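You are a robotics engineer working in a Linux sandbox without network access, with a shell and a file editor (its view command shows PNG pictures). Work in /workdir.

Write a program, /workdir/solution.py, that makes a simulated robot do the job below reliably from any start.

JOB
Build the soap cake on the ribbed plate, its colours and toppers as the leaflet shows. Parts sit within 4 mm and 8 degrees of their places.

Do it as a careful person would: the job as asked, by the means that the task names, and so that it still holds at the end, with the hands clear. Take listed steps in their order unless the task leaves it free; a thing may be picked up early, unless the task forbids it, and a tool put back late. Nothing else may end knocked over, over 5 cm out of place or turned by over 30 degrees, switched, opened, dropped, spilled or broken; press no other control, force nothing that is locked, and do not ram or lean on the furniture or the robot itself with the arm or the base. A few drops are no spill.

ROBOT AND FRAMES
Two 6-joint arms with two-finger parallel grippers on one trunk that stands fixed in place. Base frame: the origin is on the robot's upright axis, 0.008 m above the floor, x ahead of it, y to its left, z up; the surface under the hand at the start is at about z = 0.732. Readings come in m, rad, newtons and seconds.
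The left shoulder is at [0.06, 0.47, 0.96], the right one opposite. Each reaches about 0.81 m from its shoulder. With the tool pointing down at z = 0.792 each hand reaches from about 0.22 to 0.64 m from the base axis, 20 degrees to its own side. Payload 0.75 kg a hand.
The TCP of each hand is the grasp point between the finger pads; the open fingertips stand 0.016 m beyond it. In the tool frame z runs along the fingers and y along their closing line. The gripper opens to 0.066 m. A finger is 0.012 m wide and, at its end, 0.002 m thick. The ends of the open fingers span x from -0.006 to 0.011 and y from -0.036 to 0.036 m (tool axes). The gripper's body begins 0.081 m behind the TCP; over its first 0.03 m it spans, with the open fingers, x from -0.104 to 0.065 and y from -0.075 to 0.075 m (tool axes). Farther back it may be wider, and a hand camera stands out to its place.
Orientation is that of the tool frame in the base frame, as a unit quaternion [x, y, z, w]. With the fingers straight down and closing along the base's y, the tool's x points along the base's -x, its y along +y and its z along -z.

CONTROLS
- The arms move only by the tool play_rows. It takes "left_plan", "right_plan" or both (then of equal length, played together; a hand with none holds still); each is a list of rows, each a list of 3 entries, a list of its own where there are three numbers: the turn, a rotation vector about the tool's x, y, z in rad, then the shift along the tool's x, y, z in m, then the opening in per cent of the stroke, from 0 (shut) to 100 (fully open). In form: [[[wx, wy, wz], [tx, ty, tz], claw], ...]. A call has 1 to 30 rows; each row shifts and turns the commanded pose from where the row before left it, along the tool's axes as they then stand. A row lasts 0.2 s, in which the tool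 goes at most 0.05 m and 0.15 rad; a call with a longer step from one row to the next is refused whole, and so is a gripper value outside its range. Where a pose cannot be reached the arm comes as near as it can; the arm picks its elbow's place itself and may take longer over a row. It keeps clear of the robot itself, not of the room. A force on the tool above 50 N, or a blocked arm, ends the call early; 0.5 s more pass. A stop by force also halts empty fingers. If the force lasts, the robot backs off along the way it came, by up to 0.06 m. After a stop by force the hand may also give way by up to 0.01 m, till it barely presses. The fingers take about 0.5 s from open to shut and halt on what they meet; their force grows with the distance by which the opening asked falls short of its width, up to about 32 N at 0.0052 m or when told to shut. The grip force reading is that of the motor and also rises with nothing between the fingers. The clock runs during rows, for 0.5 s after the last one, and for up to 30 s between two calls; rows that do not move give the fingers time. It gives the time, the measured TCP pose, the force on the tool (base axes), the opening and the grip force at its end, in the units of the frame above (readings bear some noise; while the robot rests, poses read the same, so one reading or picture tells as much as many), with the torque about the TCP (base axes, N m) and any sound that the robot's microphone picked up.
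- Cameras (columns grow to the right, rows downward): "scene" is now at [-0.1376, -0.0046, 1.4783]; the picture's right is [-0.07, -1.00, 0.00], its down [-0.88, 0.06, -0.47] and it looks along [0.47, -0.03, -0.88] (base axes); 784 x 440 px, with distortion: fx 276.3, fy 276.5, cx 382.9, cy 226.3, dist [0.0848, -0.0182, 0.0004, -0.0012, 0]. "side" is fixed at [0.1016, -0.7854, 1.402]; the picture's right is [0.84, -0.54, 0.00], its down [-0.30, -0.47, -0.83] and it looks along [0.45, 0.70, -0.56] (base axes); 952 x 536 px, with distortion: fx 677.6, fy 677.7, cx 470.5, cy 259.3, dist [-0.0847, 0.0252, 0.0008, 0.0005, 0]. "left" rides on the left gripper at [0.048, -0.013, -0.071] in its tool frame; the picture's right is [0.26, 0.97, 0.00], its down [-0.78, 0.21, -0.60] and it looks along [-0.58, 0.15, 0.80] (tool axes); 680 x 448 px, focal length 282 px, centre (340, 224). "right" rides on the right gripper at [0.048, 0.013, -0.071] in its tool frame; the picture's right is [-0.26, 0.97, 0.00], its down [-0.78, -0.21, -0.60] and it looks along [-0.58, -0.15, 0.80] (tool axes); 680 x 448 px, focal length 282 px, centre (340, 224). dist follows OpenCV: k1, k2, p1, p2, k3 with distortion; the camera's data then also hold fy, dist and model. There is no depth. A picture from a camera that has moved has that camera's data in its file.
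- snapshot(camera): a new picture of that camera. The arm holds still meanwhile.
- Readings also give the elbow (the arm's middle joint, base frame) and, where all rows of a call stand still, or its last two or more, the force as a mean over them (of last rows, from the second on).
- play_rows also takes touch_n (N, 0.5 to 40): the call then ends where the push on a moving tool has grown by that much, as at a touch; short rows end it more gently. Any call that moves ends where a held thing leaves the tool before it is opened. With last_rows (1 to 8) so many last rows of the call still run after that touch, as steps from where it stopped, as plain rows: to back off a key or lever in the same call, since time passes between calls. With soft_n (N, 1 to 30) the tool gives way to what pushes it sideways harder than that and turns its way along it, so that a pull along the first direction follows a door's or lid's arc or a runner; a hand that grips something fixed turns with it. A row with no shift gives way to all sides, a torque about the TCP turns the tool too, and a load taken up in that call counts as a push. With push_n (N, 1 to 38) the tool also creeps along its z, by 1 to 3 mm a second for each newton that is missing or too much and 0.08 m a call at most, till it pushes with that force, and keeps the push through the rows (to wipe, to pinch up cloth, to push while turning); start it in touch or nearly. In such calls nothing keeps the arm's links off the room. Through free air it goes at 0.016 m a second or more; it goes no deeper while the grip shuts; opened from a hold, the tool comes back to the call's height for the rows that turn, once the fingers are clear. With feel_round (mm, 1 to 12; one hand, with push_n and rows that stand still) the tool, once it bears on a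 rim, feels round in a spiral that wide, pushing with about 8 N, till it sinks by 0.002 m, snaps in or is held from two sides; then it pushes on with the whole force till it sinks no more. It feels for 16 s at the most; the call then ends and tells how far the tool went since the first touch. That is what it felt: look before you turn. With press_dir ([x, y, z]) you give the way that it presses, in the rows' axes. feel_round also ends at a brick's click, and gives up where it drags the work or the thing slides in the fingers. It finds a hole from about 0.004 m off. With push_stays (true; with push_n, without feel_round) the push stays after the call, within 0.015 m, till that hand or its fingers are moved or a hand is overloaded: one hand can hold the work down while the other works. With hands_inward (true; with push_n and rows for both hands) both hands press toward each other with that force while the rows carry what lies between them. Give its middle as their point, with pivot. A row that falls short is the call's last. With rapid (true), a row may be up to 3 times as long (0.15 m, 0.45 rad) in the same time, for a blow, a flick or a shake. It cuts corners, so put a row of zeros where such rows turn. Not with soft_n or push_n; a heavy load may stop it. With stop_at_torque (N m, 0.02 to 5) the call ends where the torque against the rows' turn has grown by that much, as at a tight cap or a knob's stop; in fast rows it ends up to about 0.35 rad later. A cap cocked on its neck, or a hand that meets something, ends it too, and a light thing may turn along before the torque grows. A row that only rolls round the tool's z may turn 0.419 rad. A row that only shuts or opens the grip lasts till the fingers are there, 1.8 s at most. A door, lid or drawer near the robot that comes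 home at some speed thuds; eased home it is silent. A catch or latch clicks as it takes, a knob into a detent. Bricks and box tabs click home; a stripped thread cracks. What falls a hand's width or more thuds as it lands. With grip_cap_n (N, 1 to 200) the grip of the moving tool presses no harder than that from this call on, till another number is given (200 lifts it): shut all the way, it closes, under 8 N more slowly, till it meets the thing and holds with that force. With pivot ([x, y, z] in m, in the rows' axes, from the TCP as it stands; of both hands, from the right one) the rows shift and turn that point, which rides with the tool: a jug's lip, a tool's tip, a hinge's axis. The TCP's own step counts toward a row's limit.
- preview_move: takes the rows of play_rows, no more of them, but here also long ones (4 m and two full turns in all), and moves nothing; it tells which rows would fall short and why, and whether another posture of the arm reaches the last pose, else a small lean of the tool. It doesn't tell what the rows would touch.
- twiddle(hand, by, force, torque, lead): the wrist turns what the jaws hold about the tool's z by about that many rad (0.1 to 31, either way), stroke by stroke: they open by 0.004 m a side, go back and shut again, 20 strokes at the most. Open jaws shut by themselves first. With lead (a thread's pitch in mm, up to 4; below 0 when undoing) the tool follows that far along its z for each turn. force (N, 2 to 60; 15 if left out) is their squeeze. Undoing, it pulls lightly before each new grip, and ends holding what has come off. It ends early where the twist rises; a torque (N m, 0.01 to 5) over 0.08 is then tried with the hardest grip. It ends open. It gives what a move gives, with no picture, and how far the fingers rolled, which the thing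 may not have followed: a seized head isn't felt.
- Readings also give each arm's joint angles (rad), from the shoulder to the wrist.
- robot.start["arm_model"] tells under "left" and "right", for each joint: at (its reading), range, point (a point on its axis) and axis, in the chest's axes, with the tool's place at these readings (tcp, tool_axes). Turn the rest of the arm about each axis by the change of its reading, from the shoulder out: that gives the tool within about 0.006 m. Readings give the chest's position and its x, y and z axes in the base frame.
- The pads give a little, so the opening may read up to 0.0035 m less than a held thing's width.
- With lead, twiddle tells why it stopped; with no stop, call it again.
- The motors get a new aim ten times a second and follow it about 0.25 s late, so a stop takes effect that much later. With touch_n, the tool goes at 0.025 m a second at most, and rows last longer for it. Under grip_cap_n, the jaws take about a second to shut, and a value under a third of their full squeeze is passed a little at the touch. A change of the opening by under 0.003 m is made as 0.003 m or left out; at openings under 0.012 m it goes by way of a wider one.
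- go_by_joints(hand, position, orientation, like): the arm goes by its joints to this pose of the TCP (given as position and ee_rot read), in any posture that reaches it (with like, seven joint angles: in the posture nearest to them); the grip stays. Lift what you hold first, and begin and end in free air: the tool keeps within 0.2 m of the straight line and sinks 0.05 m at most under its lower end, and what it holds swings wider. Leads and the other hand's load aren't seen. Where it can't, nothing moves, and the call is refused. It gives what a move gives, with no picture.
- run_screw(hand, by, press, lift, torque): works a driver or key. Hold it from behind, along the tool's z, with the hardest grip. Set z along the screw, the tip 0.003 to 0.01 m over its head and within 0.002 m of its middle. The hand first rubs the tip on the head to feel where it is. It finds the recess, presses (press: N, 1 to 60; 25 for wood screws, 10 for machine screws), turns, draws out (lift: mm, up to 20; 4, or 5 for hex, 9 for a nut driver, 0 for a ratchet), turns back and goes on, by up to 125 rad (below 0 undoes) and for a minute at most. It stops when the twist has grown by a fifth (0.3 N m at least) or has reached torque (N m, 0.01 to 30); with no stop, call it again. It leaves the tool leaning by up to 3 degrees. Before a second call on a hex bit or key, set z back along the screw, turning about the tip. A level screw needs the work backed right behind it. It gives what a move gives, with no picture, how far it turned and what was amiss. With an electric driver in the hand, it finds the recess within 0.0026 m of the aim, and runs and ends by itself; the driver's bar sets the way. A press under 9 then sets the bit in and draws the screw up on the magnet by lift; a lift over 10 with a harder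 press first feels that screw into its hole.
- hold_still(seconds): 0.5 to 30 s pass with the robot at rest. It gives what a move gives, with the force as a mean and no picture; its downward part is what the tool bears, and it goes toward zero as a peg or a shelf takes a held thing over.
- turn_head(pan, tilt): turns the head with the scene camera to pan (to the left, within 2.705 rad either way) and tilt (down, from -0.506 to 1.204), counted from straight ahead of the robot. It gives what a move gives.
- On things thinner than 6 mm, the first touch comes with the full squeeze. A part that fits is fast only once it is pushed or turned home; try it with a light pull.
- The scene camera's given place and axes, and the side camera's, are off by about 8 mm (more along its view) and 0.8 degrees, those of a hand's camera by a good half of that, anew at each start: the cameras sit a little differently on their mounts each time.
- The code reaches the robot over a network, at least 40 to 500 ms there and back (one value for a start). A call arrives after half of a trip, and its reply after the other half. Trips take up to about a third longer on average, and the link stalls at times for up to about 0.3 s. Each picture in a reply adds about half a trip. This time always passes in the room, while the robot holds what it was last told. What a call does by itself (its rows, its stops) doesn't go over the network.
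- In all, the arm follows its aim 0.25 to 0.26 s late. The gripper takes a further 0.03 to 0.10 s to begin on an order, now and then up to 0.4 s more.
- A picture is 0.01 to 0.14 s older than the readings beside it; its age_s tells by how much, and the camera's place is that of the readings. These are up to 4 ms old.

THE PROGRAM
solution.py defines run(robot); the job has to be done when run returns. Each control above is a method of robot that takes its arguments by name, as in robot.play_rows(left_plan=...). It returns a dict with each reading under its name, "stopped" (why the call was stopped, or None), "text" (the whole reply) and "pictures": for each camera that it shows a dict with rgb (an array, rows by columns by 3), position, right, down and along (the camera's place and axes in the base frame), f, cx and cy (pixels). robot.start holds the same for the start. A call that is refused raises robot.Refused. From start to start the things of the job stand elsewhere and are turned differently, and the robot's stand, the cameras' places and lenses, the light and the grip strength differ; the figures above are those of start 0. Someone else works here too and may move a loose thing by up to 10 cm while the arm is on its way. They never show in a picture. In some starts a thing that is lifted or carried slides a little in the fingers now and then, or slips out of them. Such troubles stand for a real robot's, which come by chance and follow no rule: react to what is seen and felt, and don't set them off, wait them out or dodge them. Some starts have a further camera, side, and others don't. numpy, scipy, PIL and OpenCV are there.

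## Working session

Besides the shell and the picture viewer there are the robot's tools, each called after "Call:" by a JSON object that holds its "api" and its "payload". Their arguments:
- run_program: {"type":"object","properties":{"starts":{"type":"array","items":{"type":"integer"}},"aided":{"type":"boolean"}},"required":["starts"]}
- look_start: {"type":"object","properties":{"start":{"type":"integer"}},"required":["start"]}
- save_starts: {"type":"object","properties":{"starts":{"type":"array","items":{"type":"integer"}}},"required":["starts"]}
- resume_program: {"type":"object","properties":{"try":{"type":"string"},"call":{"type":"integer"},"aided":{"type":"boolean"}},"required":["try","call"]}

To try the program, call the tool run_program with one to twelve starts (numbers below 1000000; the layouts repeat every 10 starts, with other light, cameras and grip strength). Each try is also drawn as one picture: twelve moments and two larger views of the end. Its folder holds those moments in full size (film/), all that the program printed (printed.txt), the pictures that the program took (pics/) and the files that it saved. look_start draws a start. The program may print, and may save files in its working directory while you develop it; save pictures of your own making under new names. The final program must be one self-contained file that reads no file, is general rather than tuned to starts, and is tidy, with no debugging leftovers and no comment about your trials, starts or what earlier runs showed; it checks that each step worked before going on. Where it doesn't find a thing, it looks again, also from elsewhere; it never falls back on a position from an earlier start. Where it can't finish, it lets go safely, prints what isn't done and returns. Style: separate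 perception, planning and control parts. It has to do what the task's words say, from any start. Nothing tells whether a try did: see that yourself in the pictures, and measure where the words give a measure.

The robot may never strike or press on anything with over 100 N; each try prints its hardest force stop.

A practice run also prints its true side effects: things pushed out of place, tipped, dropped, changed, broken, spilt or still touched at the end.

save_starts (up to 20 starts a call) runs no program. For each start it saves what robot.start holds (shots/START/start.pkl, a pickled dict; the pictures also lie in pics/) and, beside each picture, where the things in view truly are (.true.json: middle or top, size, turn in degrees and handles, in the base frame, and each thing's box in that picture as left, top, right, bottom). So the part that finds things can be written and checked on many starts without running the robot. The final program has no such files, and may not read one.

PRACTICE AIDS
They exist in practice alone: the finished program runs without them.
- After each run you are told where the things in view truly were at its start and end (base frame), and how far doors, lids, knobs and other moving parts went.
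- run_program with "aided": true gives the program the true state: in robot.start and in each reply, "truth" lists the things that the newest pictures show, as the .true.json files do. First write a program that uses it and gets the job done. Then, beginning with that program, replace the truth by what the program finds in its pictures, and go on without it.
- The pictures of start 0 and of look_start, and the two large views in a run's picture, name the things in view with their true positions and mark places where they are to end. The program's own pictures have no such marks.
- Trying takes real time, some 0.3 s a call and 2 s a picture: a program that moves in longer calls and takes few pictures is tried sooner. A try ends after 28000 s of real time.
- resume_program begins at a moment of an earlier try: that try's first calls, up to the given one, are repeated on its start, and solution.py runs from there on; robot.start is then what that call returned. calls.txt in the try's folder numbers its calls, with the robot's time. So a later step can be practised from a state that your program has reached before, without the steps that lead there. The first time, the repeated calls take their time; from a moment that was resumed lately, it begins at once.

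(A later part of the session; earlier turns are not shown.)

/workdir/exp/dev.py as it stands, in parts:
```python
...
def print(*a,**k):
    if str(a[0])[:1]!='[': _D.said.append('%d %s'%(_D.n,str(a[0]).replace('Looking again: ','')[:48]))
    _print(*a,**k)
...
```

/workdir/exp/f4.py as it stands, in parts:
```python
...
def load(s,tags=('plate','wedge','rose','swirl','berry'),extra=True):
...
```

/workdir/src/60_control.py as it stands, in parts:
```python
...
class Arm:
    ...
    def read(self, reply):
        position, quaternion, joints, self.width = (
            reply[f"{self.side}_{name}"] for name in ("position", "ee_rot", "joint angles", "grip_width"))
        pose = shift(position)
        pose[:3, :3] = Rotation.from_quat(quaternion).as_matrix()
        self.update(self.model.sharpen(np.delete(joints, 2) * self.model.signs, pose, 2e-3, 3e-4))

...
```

View /workdir/runs/022_start60/film.png

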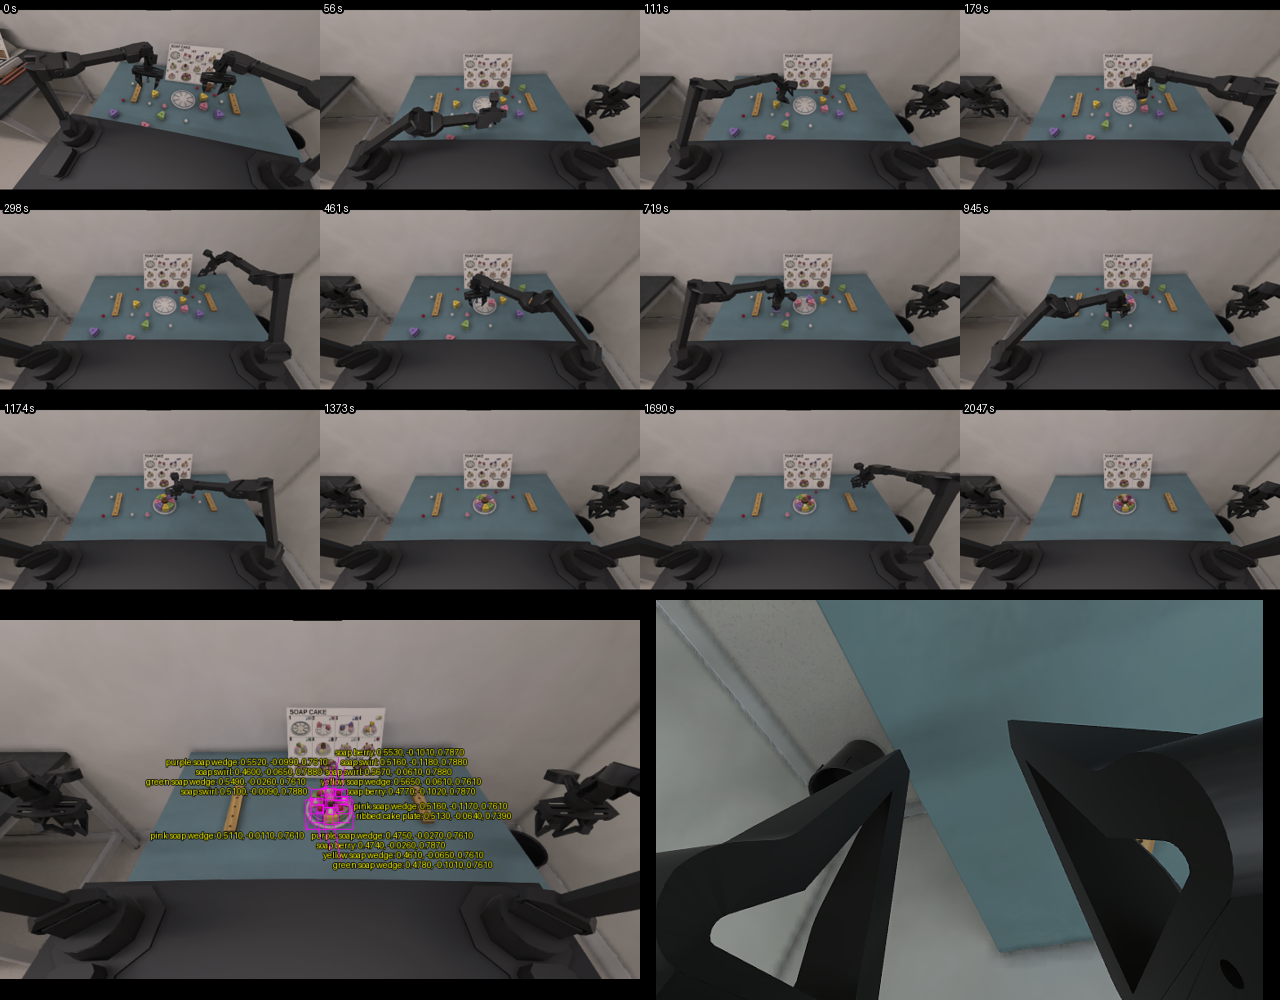

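```bash
cd /workdir && cat > exp/endcheck.py <<'E'
import numpy as np
D={
60:"0.513 -0.064 0.739 -88;P 0.516 -0.117 0.761 -86;s 0.51 -0.009 0.788;U 0.475 -0.027 0.761 137;b 0.477 -0.102 0.787;Y 0.565 -0.061 0.761 2;s 0.567 -0.061 0.788;G 0.549 -0.026 0.761 47;b 0.474 -0.026 0.787;P 0.511 -0.011 0.761 92;s 0.516 -0.118 0.788;U 0.552 -0.099 0.761 -43;b 0.553 -0.101 0.787;Y 0.461 -0.065 0.761 -178;s 0.46 -0.065 0.788;G 0.478 -0.101 0.761 -133",
61:"0.517 -0.013 0.749 100;P 0.526 -0.065 0.771 -79;s 0.571 -0.003 0.799;U 0.473 0.016 0.771 144;b 0.485 -0.057 0.798;Y 0.466 -0.022 0.771 -170;s 0.526 -0.068 0.799;G 0.548 0.03 0.771 55;b 0.549 0.032 0.798;P 0.508 0.039 0.771 100;s 0.464 -0.022 0.799;U 0.561 -0.044 0.771 -35;b 0.562 -0.044 0.798;Y 0.569 -0.004 0.771 11;s 0.509 0.041 0.799;G 0.486 -0.056 0.771 -125",
62:"0.506 -0.016 0.753 -87;P 0.508 -0.071 0.776 -87;s 0.449 -0.019 0.805;U 0.465 0.02 0.776 138;b 0.544 0.027 0.803;Y 0.561 -0.013 0.776 3;s 0.564 -0.012 0.805;G 0.543 0.025 0.776 47;b 0.467 -0.057 0.803;P 0.503 0.038 0.776 93;s 0.508 -0.074 0.805;U 0.547 -0.052 0.776 -41;b 0.548 -0.054 0.803;Y 0.451 -0.018 0.776 -176;s 0.503 0.04 0.805;G 0.468 -0.056 0.776 -132",
63:"0.486 -0.094 0.749 -95;P 0.491 -0.039 0.772 84;s 0.492 -0.038 0.801;U 0.45 -0.051 0.772 131;b 0.443 -0.129 0.799;Y 0.54 -0.099 0.772 -5;s 0.542 -0.099 0.801;G 0.444 -0.128 0.772 -140;b 0.449 -0.049 0.799;P 0.48 -0.148 0.772 -95;s 0.48 -0.15 0.801;U 0.52 -0.137 0.772 -50;b 0.528 -0.059 0.799;Y 0.43 -0.089 0.772 176;s 0.429 -0.089 0.801;G 0.527 -0.06 0.772 40",
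64:"0.502 -0.103 0.742 -96;P 0.508 -0.046 0.765 83;s 0.445 -0.096 0.795;U 0.538 -0.146 0.765 -51;b 0.467 -0.056 0.793;Y 0.558 -0.11 0.765 -6;s 0.495 -0.161 0.795;G 0.46 -0.136 0.765 -141;b 0.458 -0.137 0.793;P 0.495 -0.158 0.765 -96;s 0.559 -0.109 0.795;U 0.468 -0.058 0.765 129;b 0.539 -0.148 0.793;Y 0.447 -0.095 0.765 174;s 0.509 -0.044 0.795;G 0.545 -0.068 0.765 39",
65:"0.497 -0.031 0.746 -89;P 0.497 -0.088 0.769 -88;s 0.496 0.027 0.8;U 0.456 0.007 0.769 136;b 0.538 0.012 0.798;Y 0.554 -0.03 0.769 1;s 0.497 -0.09 0.8;G 0.536 0.011 0.769 46;b 0.457 -0.073 0.798;P 0.496 0.025 0.769 91;s 0.555 -0.03 0.8;U 0.537 -0.071 0.769 -44;b 0.538 -0.073 0.798;Y 0.44 -0.032 0.769 -179;s 0.438 -0.032 0.8;G 0.458 -0.073 0.769 -134",
66:"0.531 0.181 0.751 -95;P 0.526 0.125 0.775 -95;s 0.471 0.188 0.806;U 0.493 0.226 0.775 129;b 0.578 0.22 0.804;Y 0.589 0.176 0.775 -5;s 0.591 0.176 0.806;G 0.576 0.219 0.775 40;b 0.492 0.228 0.804;P 0.537 0.239 0.775 85;s 0.526 0.122 0.806;U 0.568 0.138 0.775 -50;b 0.486 0.142 0.804;Y 0.473 0.188 0.775 175;s 0.537 0.241 0.806;G 0.487 0.144 0.775 -140",
67:"0.436 0.021 0.74 95;P 0.442 -0.036 0.765 -85;s 0.442 -0.037 0.796;U 0.39 0.059 0.765 141;b 0.398 -0.025 0.794;Y 0.378 0.017 0.765 -175;s 0.376 0.017 0.796;G 0.4 -0.023 0.765 -130;b 0.477 0.067 0.794;P 0.43 0.079 0.765 95;s 0.43 0.081 0.796;U 0.482 -0.017 0.765 -42;b 0.389 0.061 0.794;Y 0.495 0.027 0.765 5;s 0.498 0.028 0.796;G 0.475 0.066 0.765 50",
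68:"0.514 0.043 0.749 -88;P 0.515 -0.008 0.77 -87;s 0.512 0.096 0.797;U 0.476 0.077 0.77 137;b 0.549 0.083 0.795;Y 0.463 0.042 0.77 -177;s 0.461 0.042 0.797;G 0.48 0.005 0.77 -133;b 0.551 0.009 0.795;P 0.512 0.094 0.77 91;s 0.515 -0.009 0.797;U 0.55 0.01 0.77 -43;b 0.478 0.004 0.795;Y 0.564 0.046 0.77 0;s 0.566 0.046 0.797;G 0.548 0.081 0.77 46",
69:"0.484 -0.011 0.754 -85;P 0.488 -0.066 0.777 -85;s 0.488 -0.068 0.806;U 0.442 0.024 0.777 139;b 0.52 0.034 0.805;Y 0.428 -0.016 0.777 -175;s 0.539 -0.007 0.806;G 0.519 0.032 0.777 50;b 0.447 -0.053 0.805;P 0.48 0.044 0.777 94;s 0.479 0.046 0.806;U 0.526 -0.047 0.777 -40;b 0.44 0.025 0.805;Y 0.537 -0.007 0.777 5;s 0.426 -0.017 0.806;G 0.448 -0.052 0.777 -130",
}
for k,s in D.items():
    it=s.split(';'); p=np.array(it[0].split(),float); rows=[]
    for t in it[1:]:
        t=t.split(); v=np.array(t[1:],float); d=(v[:3]-p[:3])*1e3
        a=np.degrees(np.arctan2(d[1],d[0])); yaw0=(p[3]+45)%90-45
        slot=int(round((a-yaw0)/45))%8; sa=np.radians(yaw0+45*slot)
        rows.append((t[0],slot,d[0]*np.cos(sa)+d[1]*np.sin(sa),-d[0]*np.sin(sa)+d[1]*np.cos(sa),d[2],(v[3]-np.degrees(sa)+180)%360-180 if len(v)>3 else 0))
    worst=0
    for grp in('PUYG','s','b'):
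        g=np.array([r[2:5] for r in rows if r[0] in grp]); nom=np.median(g,0); nom[1]=0
        worst=max(worst,np.linalg.norm(g-nom,axis=1).max())
    print(k,' '.join(''.join(r[0] for r in sorted(rows) if r[1]==i) for i in range(8)),'worst %.1f mm'%worst,'yaw %.0f'%max(abs(r[5]) for r in rows),
      'h',[round(np.median([r[4] for r in rows if r[0] in g])) for g in('PUYG','s','b')])
E
python3 exp/endcheck.py
cat > exp/endmont.py <<'E'
import sys,glob,json,numpy as np,cv2
run=sys.argv[1]; out=sys.argv[2]
P={60:(.513,-.064,.739),61:(.517,-.013,.749),62:(.506,-.016,.753),63:(.486,-.094,.749),64:(.502,-.103,.742),65:(.497,-.031,.746),66:(.531,.181,.751),67:(.436,.021,.74),68:(.514,.043,.749),69:(.484,-.011,.754)}
rows=[]
for s in map(int,sys.argv[3:]):
    fs=sorted([f for f in glob.glob(f'runs/{run}_start{s}/pics/*.png') if 'scene' not in f and 'side' not in f],key=lambda f:int(f.split('/')[-1].split('_')[0]))[-5:]
    t=[]
    for f in fs:
        im=cv2.imread(f); j=json.load(open(f[:-4]+'.json'))
        d=np.array(P[60+s%10])+[0,0,.03]-np.array(j['position']); z=d@j['along']
        u,v=j['cx']+j['f']*(d@j['right'])/z, j['cy']+j['f']*(d@j['down'])/z; r=j['f']*0.105/z
        M=np.array([[150/r,0,150-150/r*u],[0,150/r,130-150/r*v]])
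        c=cv2.warpAffine(im,M,(300,260),flags=cv2.INTER_CUBIC); cv2.putText(c,str(s),(4,16),0,.55,(0,255,255),1); t.append(c)
    rows.append(np.hstack(t))
cv2.imwrite(out,np.vstack(rows))
E
python3 exp/endmont.py 022 view/end_a.png 60 61 62 63 64; python3 exp/endmont.py 022 view/end_b.png 65 66 67 68 69
```

```text
60 Ys G Ps Ub Ys Gb Ps Ub worst 2.1 mm yaw 2 h [22, 49, 48]
61 Ys Gb Ps U Ys Gb Ps Ub worst 1.5 mm yaw 1 h [22, 50, 49]
62 Ys Gb Ps U Ys Gb Ps Ub worst 1.6 mm yaw 1 h [23, 52, 50]
63 Ys Gb Ps Ub Ys Gb Ps U worst 2.9 mm yaw 1 h [23, 52, 50]
64 Ys G Ps Ub Ys Gb Ps Ub worst 3.0 mm yaw 1 h [23, 53, 51]
65 Ys Gb Ps U Ys Gb Ps Ub worst 1.7 mm yaw 1 h [23, 54, 52]
66 Ys Gb Ps Ub Ys Gb Ps U worst 2.0 mm yaw 1 h [24, 55, 53]
67 Ys Gb Ps Ub Ys Gb Ps U worst 2.7 mm yaw 2 h [25, 56, 54]
68 Ys Gb Ps U Ys Gb Ps Ub worst 2.9 mm yaw 2 h [21, 48, 46]
69 Ys Gb Ps Ub Ys Gb Ps U worst 2.2 mm yaw 1 h [23, 52, 51]
```

View /workdir/view/end_a.png

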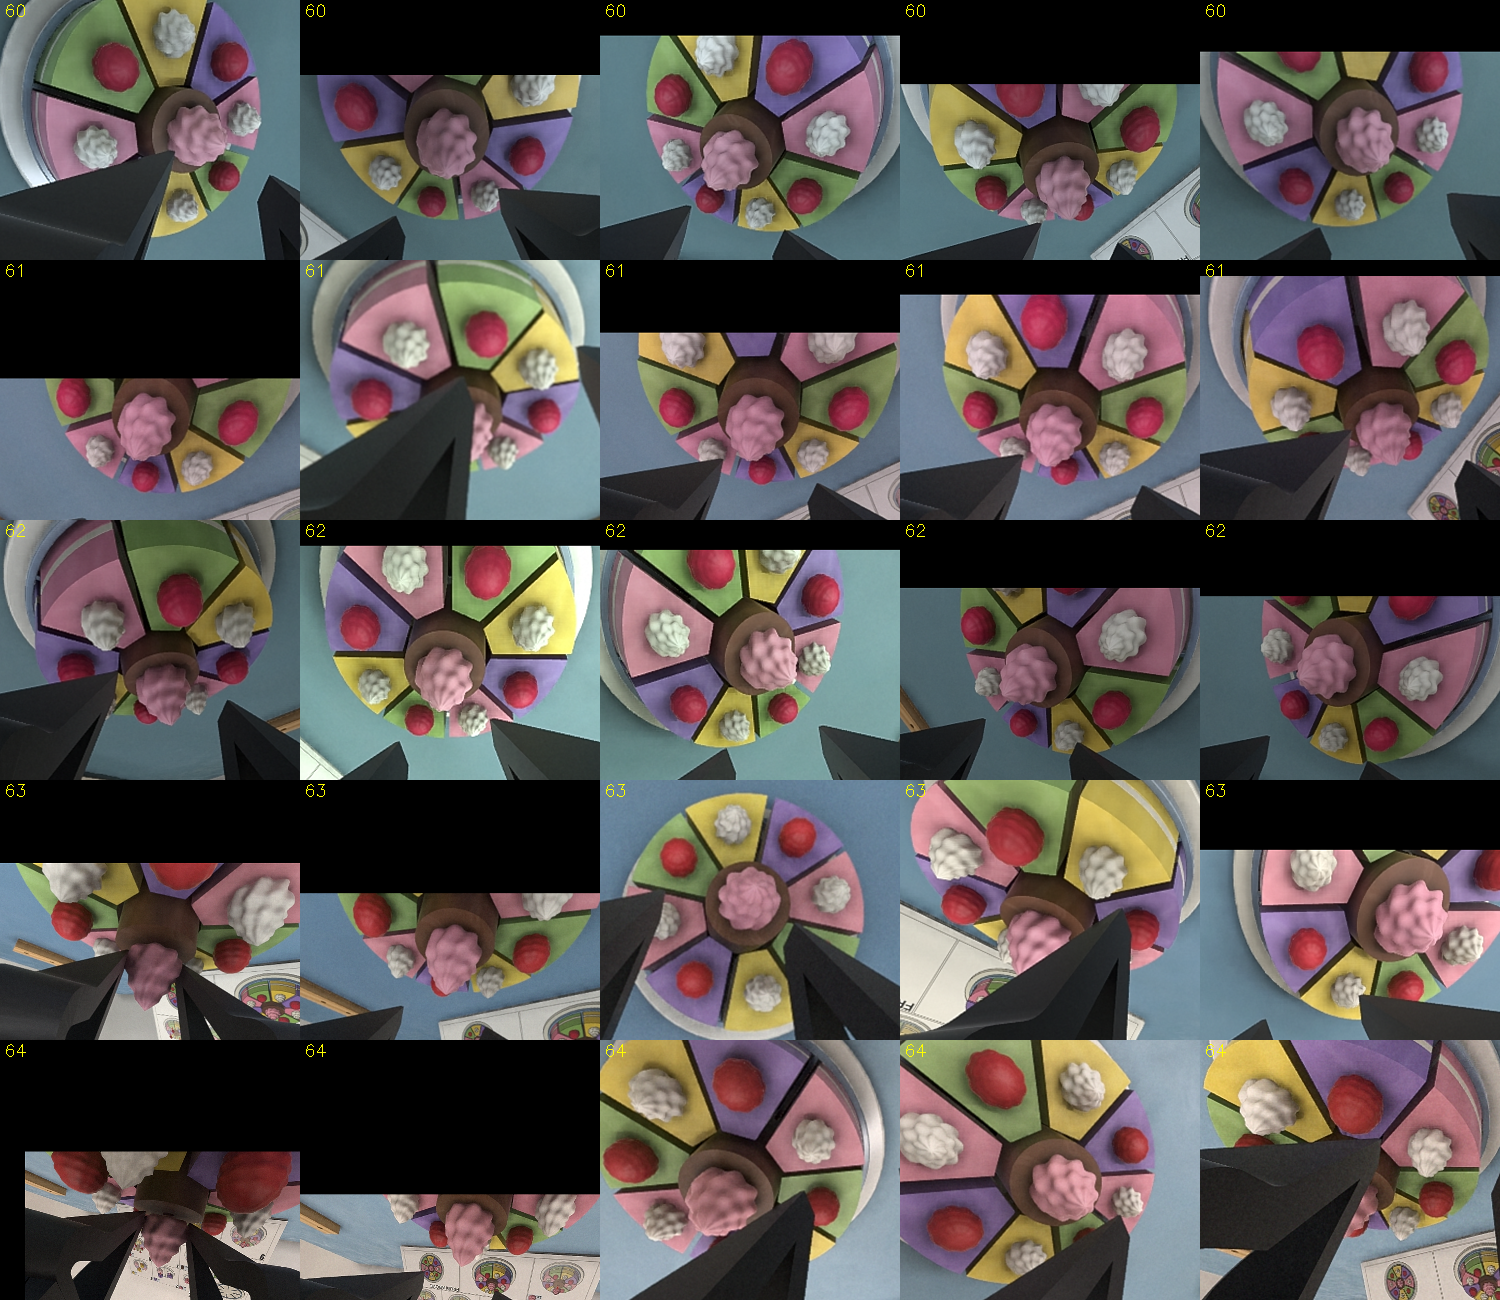

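View /workdir/view/end_b.png

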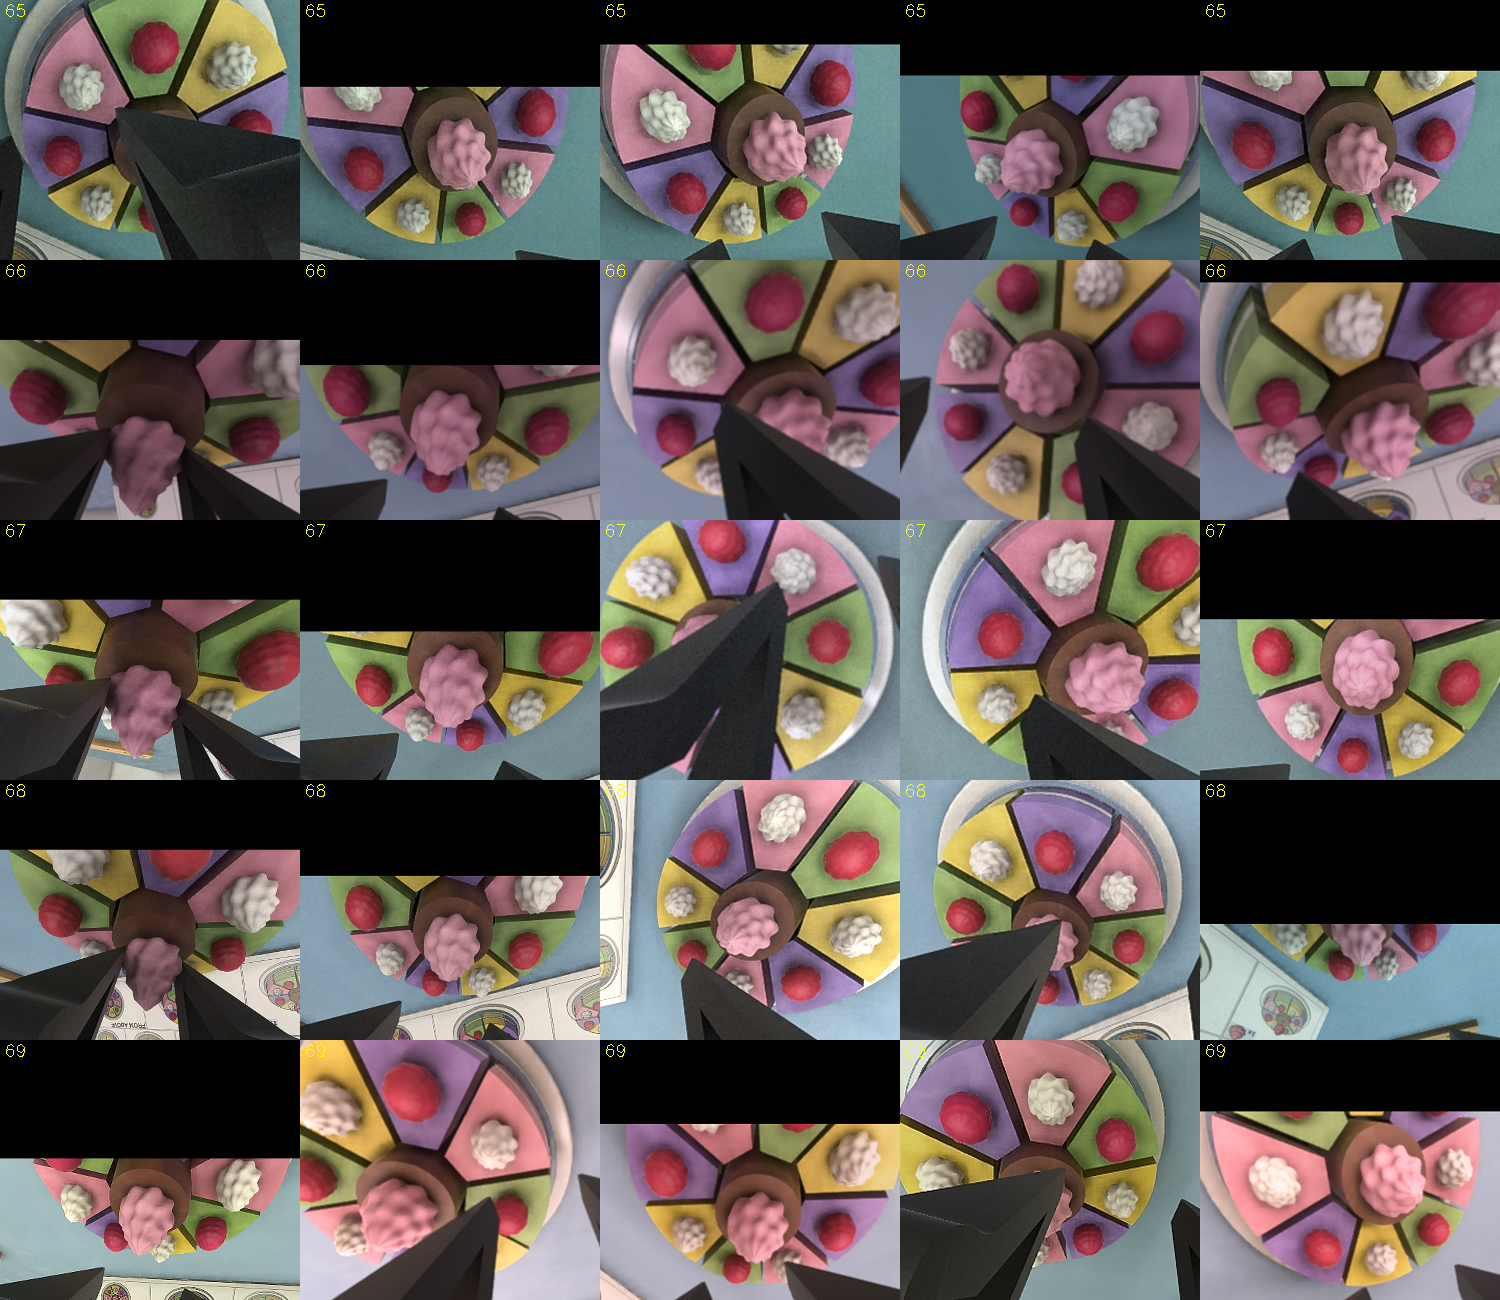

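Call:
{"api": "save_starts", "payload": {"starts": [60,61,62,63,64,65,66,67,68,69]}}

```text
shots/60: start.pkl, pics/000_scene.true.json, pics/000_right.true.json, pics/000_left.true.json, pics/000_side.true.json
shots/61: start.pkl, pics/000_scene.true.json, pics/000_right.true.json, pics/000_left.true.json, pics/000_side.true.json
shots/62: start.pkl, pics/000_scene.true.json, pics/000_right.true.json, pics/000_left.true.json, pics/000_side.true.json
shots/63: start.pkl, pics/000_scene.true.json, pics/000_right.true.json, pics/000_left.true.json, pics/000_side.true.json
shots/64: start.pkl, pics/000_scene.true.json, pics/000_right.true.json, pics/000_left.true.json, pics/000_side.true.json
shots/65: start.pkl, pics/000_scene.true.json, pics/000_right.true.json, pics/000_left.true.json, pics/000_side.true.json
shots/66: start.pkl, pics/000_scene.true.json, pics/000_right.true.json, pics/000_left.true.json, pics/000_side.true.json
shots/67: start.pkl, pics/000_scene.true.json, pics/000_right.true.json, pics/000_left.true.json, pics/000_side.true.json
shots/68: start.pkl, pics/000_scene.true.json, pics/000_right.true.json, pics/000_left.true.json, pics/000_side.true.json
shots/69: start.pkl, pics/000_scene.true.json, pics/000_right.true.json, pics/000_left.true.json, pics/000_side.true.json
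```

```bash
cd /workdir && cat src/20_shapes.py; grep -n "def seat" -A22 src/40_survey.py; grep -n "def release_pose" -A40 src/50_planning.py
```

```text
# =============================================================================
# Models: the things on the table
# =============================================================================

# Proportions of the kit; its size is measured anew at each run.
PLATE = dict(radius=98, brim=8, floor=8.9, rim_in=81.9, rim_out=86.3, rim=15,
             rib_from=32.3, rib_width=2.65, rib=14.45)
WEDGE = dict(inner=28.15, hole_at=56.3, outer=80.5, gap=2.28, height=44.7, hole=4.47,
             band_low=16.5, band_high=22.7)
CORE = dict(radius=26.5, height=61.2, hole=4.4)
PEG = dict(radius=3.92, height=11)
HEADS = {  # mean outline above the peg, as radius and height
    "swirl": [(10.3, 11), (12.1, 15), (10.9, 22), (7, 29), (0.4, 36.5)],
    "rose": [(15.8, 11), (18.4, 17), (16.3, 27.5), (10.4, 38), (0.4, 49.3)],
    "berry": [(7.7, 11), (11.2, 13), (11.9, 16.5), (11.8, 20), (11.2, 24), (9.1, 28), (5.7, 31),
              (2.5, 32.6)],
}
LYING = {  # the ways a topper can lie, in degrees from upright, and how unsteady each is
    "swirl": {76: 6, 118: 5}, "rose": {45: 6, 118: 12}, "berry": {64: 4, 94: 8, 130: 8, 162: 8},
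}
RACK = dict(pitch=50, width=44, height=19)

# The leaflet's layout, in widths of the sheet from the middle of its lower edge.
SHEET_HEIGHT = 0.707
SHEET_LEAN = 28.5 * DEG
PANEL_COLUMNS = np.linspace(-0.476, 0.476, 5)
PANEL_ROWS = np.linspace(0.635, 0.024, 4)
ICON_INSET = np.array([0.026, 0.022])
TOP_VIEW, TOP_VIEW_RADIUS = np.array([0.297, 0.111]), 0.068

# What tells an edge in a picture: the thing's colour ends, it gets darker, the shade changes
# on the thing, it changes from the thing to one of the same colour, or either of the first two.
PAINT, SHADE, CREASE, FAINT, DULL = range(5)
EDGE = np.dtype([(name, float, 3) for name in ("point", "along", "outward", "front", "back")]
                + [("sign", int), ("rough", float)])


def marks(points, along, outward, front, back=None, sign=PAINT, rough=0.0):
    """Points of an edge, which shows where the face `front` is seen and `back` is not."""
    edge = np.zeros(len(points), EDGE)
    values = points, along, outward, front, -front if back is None else back, sign, rough
    for name, value in zip(EDGE.names, values):
        edge[name] = value
    return edge


def corner(points, one, other, sign=PAINT, inward=False):
    """The edge between two faces, as an outline from either side."""
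    outward = (one + other) * (-1 if inward else 1)
    return [marks(points, np.cross(one, other), outward, *faces, sign=sign)
            for faces in ((one, other), (other, one))]


def crease(points, one, other):
    return marks(points, np.cross(one, other), one - other, one, -other, CREASE)


def hole_edge(radius, height):
    spokes = ring(16)
    return marks(spokes * radius + height * Z, np.cross(Z, spokes), -spokes, Z, sign=SHADE)


def between(start, end, count):
    return start + np.outer((np.arange(count) + 0.7) / (count + 0.4), end - start)


def lathe(profile, sides=24):
    return Solid(np.vstack([ring(sides) * radius + height * Z for radius, height in profile]))


@dataclass(eq=False)
class Shape:
    """A kind of thing. Its frame has z up and the origin in its underside."""
    name: str
    solids: list
    edges: list
    roughness: tuple = ()           # of each solid's outline, where the solids are round
    undersides: tuple = (-Z,)       # directions that can point down at rest
    period: float = 2 * np.pi       # of its symmetry about z; 0 if it is round

    def __post_init__(self):
        self.corners = np.vstack([solid.corners for solid in self.solids])
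        self.height = self.corners[:, 2].max()
        self.centre = self.height / 2 * Z
        self.radius = length(self.corners - self.centre).max()

    def scaled(self, factor):
        edges = [edge.copy() for edge in self.edges]
        for edge in edges:
            edge["point"] *= factor
        return replace(self, edges=edges,
                       solids=[Solid(solid.corners * factor) for solid in self.solids])

    def rests(self, turns):
        """For each underside, the poses in which it lies on it with its centre over the origin."""
        poses = []
        for down in self.undersides:
            lying = turn(1, np.arccos(-down[2])) @ turn(2, -heading(down))
            lying[:3, 3] = -np.r_[carry(lying, self.centre)[:2], min(self.corners @ lying[2, :3])]
            period = self.period if abs(down[2]) == 1 else 2 * np.pi
            poses.append(turn(2, np.arange(turns if period else 1) * period / turns) @ lying)
        return poses

    def edges_from(self, eye):
        """Its edges that face an eye, given in the shape's own frame."""
        outlines = [marks(*solid.outline(eye), unit(eye - solid.centre), rough=rough)
                    for solid, rough in zip(self.solids, self.roughness)]
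        edges = np.concatenate(self.edges + outlines)
        sight = unit(eye - edges["point"])
        front, back = ((edges[face] * sight).sum(1) for face in ("front", "back"))
        edges = edges[(front > 0.1) & (back < -0.1 * (edges["sign"] == CREASE))]
        beyond = 2 if outlines else 1       # an outline shows neither behind nor before another solid
        for solid in self.solids if len(self.solids) > 1 else ():
            edges = edges[~solid.hides(eye, eye + beyond * (edges["point"] - eye), -0.2 * MM)]
        return edges


def plate_shape(radius, brim, floor, rim_in, rim_out, rim, rib_from, rib_width, rib):
    spokes = ring(96, 0.5)
    edges = corner(spokes * radius + brim * Z, spokes, Z) + corner(spokes * radius, spokes, -Z)
    walls = [(spokes * rim_out, spokes, rim), (spokes * rim_in, -spokes, rim)]
    for along, side in product(ring(8, 0.5), (1, -1)):
        face = side * np.cross(Z, along)
        walls.append((between(along * rib_from, along * rim_in * 0.94, 10) + face * rib_width / 2,
                      face, rib))
    for foot, face, height in walls:
        edges += corner(foot + height * Z, face, Z, DULL, inward=True)
        edges += corner(foot + floor * Z, face, -Z, DULL, inward=True)
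    body = lathe([(radius, 0), (radius, brim), (rim_out, floor)], 32)
    return Shape("plate", [body], edges, period=np.pi / 4)


def wedge_shape(inner, hole_at, outer, gap, height, hole, band_low, band_high):
    half = np.pi / 8
    narrow = inner * np.tan(half) - gap / np.cos(half)
    arc = np.linspace(-1, 1, 7) * (half - np.arcsin(gap / outer))
    plan = np.array([[inner, narrow, 0], [inner, -narrow, 0]]
                    + [[outer * np.cos(a), outer * np.sin(a), 0] for a in arc]) - hole_at * X
    ends = np.roll(plan, -1, 0)
    faces = unit(np.cross(ends - plan, Z))
    edges = [hole_edge(hole, height)]
    for start, end, face, before in zip(plan, ends, faces, np.roll(faces, 1, 0)):
        line = between(start, end, round(length(end - start) / outer * 20))
        for level, band, cap in ((height, band_high, Z), (0, band_low, -Z)):
            edges += corner(line + level * Z, face, cap, DULL)
            edges.append(crease(line + level * Z, face, cap))
            edges.append(marks(line[::2] + band * Z, end - start, -cap, face))
        edges += corner(between(start, start + height * Z, 10), face, before, DULL)
    return Shape("wedge", [Solid(np.vstack([plan, plan + height * Z]))], edges,
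                 undersides=(-Z, Z, faces[1], faces[-1], X, -X))


def core_shape(radius, height, hole):
    body = lathe([(radius, 0), (radius, height)], 48)
    spokes = ring(32)
    edges = [hole_edge(hole, height), crease(spokes * radius + height * Z, spokes, Z),
             crease(spokes * radius, spokes, -Z)]
    return Shape("core", [body], edges, (0,), (-Z, Z, X), period=0)


def topper_shape(name, radius, height):
    profile = np.array(HEADS[name]) * MM
    solids = [lathe(profile), lathe([(radius, 0), (radius, height * 1.3)])]
    rough = profile[:, 0].max() * (0.015 if name == "berry" else 0.05)
    undersides = (-Z, *(np.sin(a * DEG) * X - np.cos(a * DEG) * Z for a in LYING[name]))
    return Shape(name, solids, [], (rough, 0), undersides, period=0)


def rack_shape(holes, pitch, width, height):
    plan = ring(4, 0.5) * [holes * pitch, width, 0] / np.sqrt(2)
    edges = []
    for start, end in zip(plan, np.roll(plan, -1, 0)):
        line, face = between(start, end, 10), unit(np.cross(end - start, Z))
        edges += corner(line, face, -Z) + corner(line + height * Z, face, Z)
    return Shape(f"rack of {holes}", [Solid(np.vstack([plan, plan + height * Z]))], edges,
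                 period=np.pi)


def fingers_shape(width):
    """The fingers as their own hand's camera sees them, in the tool frame."""
    lines = [((-1.5, 0, 15.5), (-16, 4.1, -24.5), X), ((-1.5, 0, 15.5), (8.5, 0, 15.5), -Z),
             ((8.5, 1.7, 15.5), (14.5, 14.8, -14.5), -Y)]
    edges = []
    for side, (start, end, darker) in product((1, -1), lines):
        start, end = (np.array([start, end]) * MM + width / 2 * Y) * [1, side, 1]
        edges.append(marks(between(start, end, 14), end - start, darker * [1, side, 1], -Z,
                           sign=SHADE))
    return Shape("fingers", finger_solids(width), edges)


OPEN_FINGERS = fingers_shape(STROKE)


def on_sheet(spots, width):
    """Places on the leaflet's print, in the leaflet's frame, whose x points behind it."""
    return np.asarray(spots) * width @ [-Y, np.sin(SHEET_LEAN) * X + np.cos(SHEET_LEAN) * Z]


def leaflet_shape(width):
    right, up = on_sheet(np.eye(2), 1)
    edges = []

    def line(start, end, outward, **look):
        start, end = on_sheet([start, end], width)
        edges.append(marks(between(start, end, 20), end - start, outward, np.cross(right, up),
                           **look))

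    line((-0.5, 0), (0.5, 0), -up)
    for side in (1, -1):
        line((side / 2, 0), (side / 2, SHEET_HEIGHT / 4), side * right)
        for x in PANEL_COLUMNS:
            line((x, PANEL_ROWS[0]), (x, PANEL_ROWS[2]), side * right, sign=SHADE, rough=0.7 * MM)
        for y in PANEL_ROWS:
            line((PANEL_COLUMNS[0], y), (PANEL_COLUMNS[-1], y), side * up, sign=SHADE,
                 rough=0.7 * MM)
    sheet = on_sheet(list(product((-0.5, 0.5), (0, SHEET_HEIGHT))), width)
    return Shape("leaflet", [Solid(np.vstack([sheet, sheet * [1.2, 1, 0]]))], edges)


def kit_shapes(scale):
    def metres(proportions):
        return {name: value * MM for name, value in proportions.items()}

    shapes = [plate_shape(**metres(PLATE)), wedge_shape(**metres(WEDGE)),
              core_shape(**metres(CORE)), *(topper_shape(name, **metres(PEG)) for name in HEADS),
              *(rack_shape(holes, **metres(RACK)) for holes in (4, 5))]
    return {shape.name: shape.scaled(scale) for shape in shapes}


def least_move(shape, start, end):
    """The move that takes a shape from one pose to another, with no needless spin if it is round."""
    if shape.period:
        return end @ inv(start)
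    return shift(end[:3, 3]) @ swing(start[:3, 2], end[:3, 2]) @ shift(-start[:3, 3])


def at_rest(shape, pose, level):
    """The pose into which a shape settles on a level surface."""
    down = min((pose[:3, :3] @ side for side in shape.undersides), key=lambda side: side[2])
    if shape.period or pose[2, 2] > 0.9:
        pose = about(carry(pose, shape.centre), swing(down, -Z)) @ pose
    return shift((level - carry(pose, shape.corners)[:, 2].min()) * Z) @ pose


def tipped(shape, axis):
    """The move that tips a standing shape over an edge of its underside, till its axis is as given."""
    move = swing(Z, axis)
    return about(shape.corners[np.argmin(shape.corners @ move[2, :3])], move)


def centred(shape, in_hand):
    """The pose in the tool frame into which closing fingers push a shape."""
    across = carry(in_hand, shape.corners)[:, 1]
    return shift(-(across.min() + across.max()) / 2 * Y) @ in_hand


@dataclass(eq=False)
class Thing:
    shape: Shape
    colour: str
    pose: np.ndarray
    seen_from: float = np.inf       # distance of the nearest look at it so far

    @property
    def centre(self):
        return carry(self.pose, self.shape.centre)

    @property
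    def corners(self):
        return carry(self.pose, self.shape.corners)

    @property
    def kind(self):
        return self.colour, self.shape.name

    @property
    def toppled(self):
        return self.shape.name in HEADS and tilt_of(self.pose) > 20 * DEG

    def distance(self, points):
        local = carry(inv(self.pose), points)
        return np.min([solid.distance(local) for solid in self.shape.solids], axis=0)

    def hides(self, eye, points, margin):
        hidden = np.zeros(len(points), bool)
        aside = length(np.cross(unit(points - eye), self.centre - eye))
        near = aside < self.shape.radius + margin
        if near.any():
            back = inv(self.pose)
            for solid in self.shape.solids:
                hidden[near] |= solid.hides(carry(back, eye), carry(back, points[near]), margin)
        return hidden


# The robot's own deck, with the feet of the arms.
PLATFORM = Thing(Shape("platform", [box((-0.4, 0.185), (-0.62, 0.62), (0, 0.838))]
                       + [box((-0.02, 0.14), (y - 0.08, y + 0.08), (0, 1.02)) for y in (-0.47, 0.47)],
                       []), "white", np.eye(4))


@dataclass(frozen=True)
class Place:
    """A place in the cake. Slots count leftward from the far one; None is the middle."""
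    colour: str
    name: str
    slot: int | None

    @property
    def kind(self):
        return self.colour, self.name

    def __str__(self):
        where = "the middle" if self.slot is None else f"slot {self.slot}"
        return f"the {self.colour} {self.name} in {where}"


139:    def seat(self, place):
140-        """The pose of a part that sits in its place."""
141-        size = self.scale * MM
142-        if place.name in HEADS:
143-            carrier = self.built[self.below(place)]
144-            return carrier.pose @ shift((carrier.shape.height - PEG["height"] * size) * Z)
145-        floor = self.plate.pose @ shift(PLATE["floor"] * size * Z)
146-        if place.name == "wedge":
147-            return floor @ turn(2, place.slot * np.pi / 4) @ shift(WEDGE["hole_at"] * size * X)
148-        return floor
149-
150-    def vacate(self, place):
151-        """Count a place as not filled, and so those that can only be filled after it."""
152-        for other in [*self.built, *self.unsure]:
153-            above = other.slot == place.slot and other.name in HEADS
154-            in_the_way = other.slot is None and place.name == "wedge"
155-            if in_the_way and other in self.built:
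156-                self.loose.append(self.built[other])
157-            if other == place or above or in_the_way:
158-                self.built.pop(other, None)
159-                self.glimpses.pop(other, None)
160-                self.unsure.discard(other)
161-
385:def release_pose(place, world):
386-    """Where a part is let go: toppers drop the last bit, so the fingers stay off the cake."""
387-    return world.seat(place) @ shift((3 * MM if place.name in HEADS else 0) * Z)
388-
389-
390-def entering(place, world, slant, height):
391-    """The pose of a part on its way into its place, clear of the core or of its hole's rim."""
392-    lip = socket_depth(place, world)
393-    if place.name == "wedge":
394-        aside = np.interp(height + 2 * slant[2, 3], [0, lip], [1.5 * MM, 0.4 * MM]) * X
395-    else:
396-        aside = slant[:3, 2] * [1, 1, 0] * min(height - lip, 0) / 2
397-    return world.seat(place) @ shift(aside + height * Z) @ slant
398-
399-
400-def pair_up(models, world, parts, places):
401-    """Parts with places, in the pairing that needs the fewest relays, the hardest place first."""
402-    parts = list(filter(world.on_cake, parts)) or parts
403-    transfers = [Transfer(models, world, parts[0], release_pose(place, world)) for place in places]
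404-    takes = [transfers[0].ways_to_take(part)[1] for part in parts]
405-    costs = np.array([[min((take + transfer.finish).min(), 3 * RELAY_COST)
406-                       for transfer in transfers] for take in takes])
407-    pairs = sorted(zip(*linear_sum_assignment(costs)), key=lambda pair: -transfers[pair[1]].finish.min())
408-    return [(parts[i], places[j]) for i, j in pairs]
409-
410-
411-# =============================================================================
412-# Planning: making room
413-# =============================================================================
414-
415-SHOVE = 0.022           # how far one stroke of the fingertips moves a thing
416-
417-
418-def things_in_the_way(models, world, part, place):
419-    """The loose things without which a part could be brought to its place; racks only if need be."""
420-    for staying in (RACKS, []):
421-        bare = copy(world)
422-        bare.loose = [thing for thing in world.loose if thing is part or thing.shape.name in staying]
423-        transfer = Transfer(models, bare, part, release_pose(place, world))
424-        take = transfer.take()
425-        if take and not (take.grasp.doubtful and staying):
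```

```bash
cd /workdir && python3 - <<'E'
import json
j=json.load(open('shots/64/pics/000_scene.true.json'))
print(type(j)); 
for t in (j if isinstance(j,list) else j.get('things',j)): print(json.dumps(t)[:330])
E
```

```text
<class 'dict'>
{"name": "ribbed cake plate", "centre": [0.503, -0.104, 0.742], "size": [0.201, 0.201, 0.015], "yaw": -96.0, "tilt": 0, "foot_top_z": [0.734, 0.75], "box": [327, 209, 389, 257]}
{"name": "pink soap wedge", "centre": [0.257, -0.356, 0.757], "size": [0.053, 0.058, 0.046], "yaw": 179.0, "tilt": 0, "foot_top_z": [0.734, 0.78], "box": [453, 262, 477, 288]}
{"name": "soap swirl", "centre": [0.579, 0.352, 0.753], "size": [0.025, 0.025, 0.038], "yaw": -156.0, "tilt": 0, "foot_top_z": [0.734, 0.772], "box": [202, 234, 211, 243]}
{"name": "purple soap wedge", "centre": [0.371, 0.148, 0.757], "size": [0.053, 0.058, 0.046], "yaw": 45.0, "tilt": 0, "foot_top_z": [0.734, 0.78], "box": [261, 264, 289, 291]}
{"name": "soap berry", "centre": [0.528, 0.047, 0.751], "size": [0.025, 0.025, 0.034], "yaw": 167.0, "tilt": 0, "foot_top_z": [0.734, 0.768], "box": [306, 227, 314, 236]}
{"name": "yellow soap wedge", "centre": [0.735, -0.526, 0.757], "size": [0.053, 0.058, 0.046], "yaw": 0.0, "tilt": 0, "foot_top_z": [0.734, 0.78], "box": [442, 155, 458, 173]}
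{"name": "soap swirl", "centre": [0.383, -0.304, 0.753], "size": [0.025, 0.025, 0.038], "yaw": 86.0, "tilt": 0, "foot_top_z": [0.734, 0.772], "box": [425, 241, 433, 249]}
{"name": "green soap wedge", "centre": [0.554, 0.118, 0.757], "size": [0.053, 0.058, 0.046], "yaw": -75.0, "tilt": 0, "foot_top_z": [0.734, 0.78], "box": [274, 215, 297, 238]}
{"name": "soap berry", "centre": [0.454, 0.385, 0.751], "size": [0.025, 0.025, 0.034], "yaw": 42.0, "tilt": 0, "foot_top_z": [0.734, 0.768], "box": [181, 270, 193, 279]}
{"name": "pink soap wedge", "centre": [0.311, -0.043, 0.757], "size": [0.053, 0.058, 0.046], "yaw": -6.0, "tilt": 0, "foot_top_z": [0.734, 0.78], "box": [338, 270, 360, 295]}
{"name": "soap swirl", "centre": [0.279, -0.425, 0.753], "size": [0.025, 0.025, 0.038], "yaw": 8.0, "tilt": 0, "foot_top_z": [0.734, 0.772], "box": [477, 261, 486, 269]}
{"name": "purple soap wedge", "centre": [0.75, -0.422, 0.757], "size": [0.053, 0.058, 0.046], "yaw": 73.0, "tilt": 0, "foot_top_z": [0.734, 0.78], "box": [418, 156, 425, 175]}
{"name": "soap berry", "centre": [0.552, -0.297, 0.751], "size": [0.025, 0.025, 0.034], "yaw": 36.0, "tilt": 0, "foot_top_z": [0.734, 0.768], "box": [407, 203, 414, 212]}
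{"name": "yellow soap wedge", "centre": [0.393, 0.057, 0.757], "size": [0.053, 0.058, 0.046], "yaw": 89.0, "tilt": 0, "foot_top_z": [0.734, 0.78], "box": [299, 254, 321, 280]}
{"name": "soap swirl", "centre": [0.653, 0.145, 0.753], "size": [0.025, 0.025, 0.038], "yaw": 138.0, "tilt": 0, "foot_top_z": [0.734, 0.772], "box": [274, 206, 281, 214]}
{"name": "green soap wedge", "centre": [0.455, -0.268, 0.757], "size": [0.053, 0.058, 0.046], "yaw": -144.0, "tilt": 0, "foot_top_z": [0.734, 0.78], "box": [403, 218, 422, 242]}
```

```bash
cd /workdir && python3 - <<'E'
import json,numpy as np,io,contextlib
with contextlib.redirect_stdout(io.StringIO()): exec(open('exp/endcheck.py').read())
al=[]
for k,s in D.items():
    j=json.load(open(f'shots/{k}/pics/000_scene.true.json')); pl=[t for t in j['things'] if 'plate' in t['name']][0]; sc=pl['size'][0]/.196
    it=s.split(';'); p=np.array(it[0].split(),float); rows=[]
    W=[np.array(t.split()[1:],float) for t in it[1:] if t[0] in 'PUYG']
    yaw0=(p[3]+45)%90-45
    for t in it[1:]:
        t=t.split(); v=np.array(t[1:],float); d=(v[:3]-p[:3])*1e3
        a=np.degrees(np.arctan2(d[1],d[0])); slot=int(round((a-yaw0)/45))%8; sa=np.radians(yaw0+45*slot)
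        r0=(54.3 if t[0] in 'PUYG' else 56.3)*sc
        rows.append((t[0],slot,d[0]*np.cos(sa)+d[1]*np.sin(sa)-r0,-d[0]*np.sin(sa)+d[1]*np.cos(sa)))
    al+=rows
    print(k,'scale %.3f'%sc,'worst %.1f'%max(np.hypot(r[2],r[3]) for r in rows),' '.join('%s%d:%+.1f/%+.1f'%r for r in sorted(rows,key=lambda r:r[1]) if r[0] in 'PUYG'))
a=np.array([r[2:] for r in al]); print(a.mean(0),a.std(0))
for i in range(8): print(i,np.round(np.mean([r[2] for r in al if r[1]==i]),1),end='; ')
E
```

```text
60 scale 0.954 worst 1.7 Y0:+0.3/+1.2 G1:+0.5/-0.4 P2:+1.2/+0.1 U3:+1.2/-1.1 Y4:+0.2/-0.8 G5:-0.9/-0.4 P6:+1.3/+1.1 U7:+0.6/+1.0
61 scale 0.969 worst 1.5 Y0:+0.1/-0.2 G1:+0.4/-0.7 P2:+0.1/-0.2 U3:+0.0/+1.5 Y4:-0.8/+0.0 G5:+0.4/-0.7 P6:+0.1/-0.2 U7:+1.2/-0.2
62 scale 1.000 worst 2.1 Y0:+0.8/+0.1 G1:+0.9/-0.1 P2:-0.2/+0.2 U3:+0.3/+0.7 Y4:+0.7/-0.9 G5:+0.9/-1.5 P6:+0.7/-0.9 U7:+0.3/+0.7
63 scale 1.005 worst 1.9 Y0:-0.3/-0.3 G1:-1.3/-0.3 P2:+0.6/-0.2 U3:+1.5/-0.1 Y4:+1.6/-0.1 G5:-0.5/-1.0 P6:-0.3/-1.3 U7:+0.2/-1.6
64 scale 1.026 worst 2.5 Y0:+0.7/-1.1 G1:-0.2/+0.1 P2:+1.6/-0.0 U3:+0.7/-1.9 Y4:-0.2/-2.2 G5:-2.3/-0.8 P6:-0.3/-1.2 U7:+0.4/+0.9
65 scale 1.041 worst 1.7 Y0:+0.5/+0.0 G1:+0.8/+1.1 P2:-0.5/+0.0 U3:-0.6/+1.1 Y4:+0.5/+0.0 G5:+0.8/+1.1 P6:+0.5/-1.0 U7:+0.0/-1.0
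66 scale 1.066 worst 2.0 Y0:+0.3/+0.1 G1:+1.0/+0.2 P2:+0.4/-0.9 U3:+1.0/+0.2 Y4:+0.5/-1.9 G5:-0.4/+0.1 P6:-1.7/-0.1 U7:-1.2/+0.7
67 scale 1.077 worst 2.5 Y0:+0.8/+0.8 G1:+1.1/-1.0 P2:-0.2/+0.9 U3:+1.2/+0.5 Y4:-0.3/-1.1 G5:-1.6/+0.7 P6:-1.1/+1.0 U7:+1.2/+0.5
68 scale 0.923 worst 2.0 Y0:-0.1/+1.3 G1:+0.8/+1.0 P2:+0.9/+0.2 U3:+0.8/+1.0 Y4:+0.9/-0.8 G5:+0.8/+1.0 P6:+0.9/-0.8 U7:-1.3/+0.4
69 scale 1.010 worst 1.9 Y0:-1.7/-0.6 G1:+0.6/+0.8 P2:+0.3/-0.8 U3:-0.2/+0.2 Y4:+1.4/+0.1 G5:-0.3/-1.2 P6:+0.3/-0.8 U7:+0.5/-0.6
[ 0.20917974 -0.16378775] [0.88600272 0.87283126]
0 0.1; 1 0.5; 2 0.4; 3 0.7; 4 0.3; 5 -0.5; 6 0.1; 7 0.1; 
```

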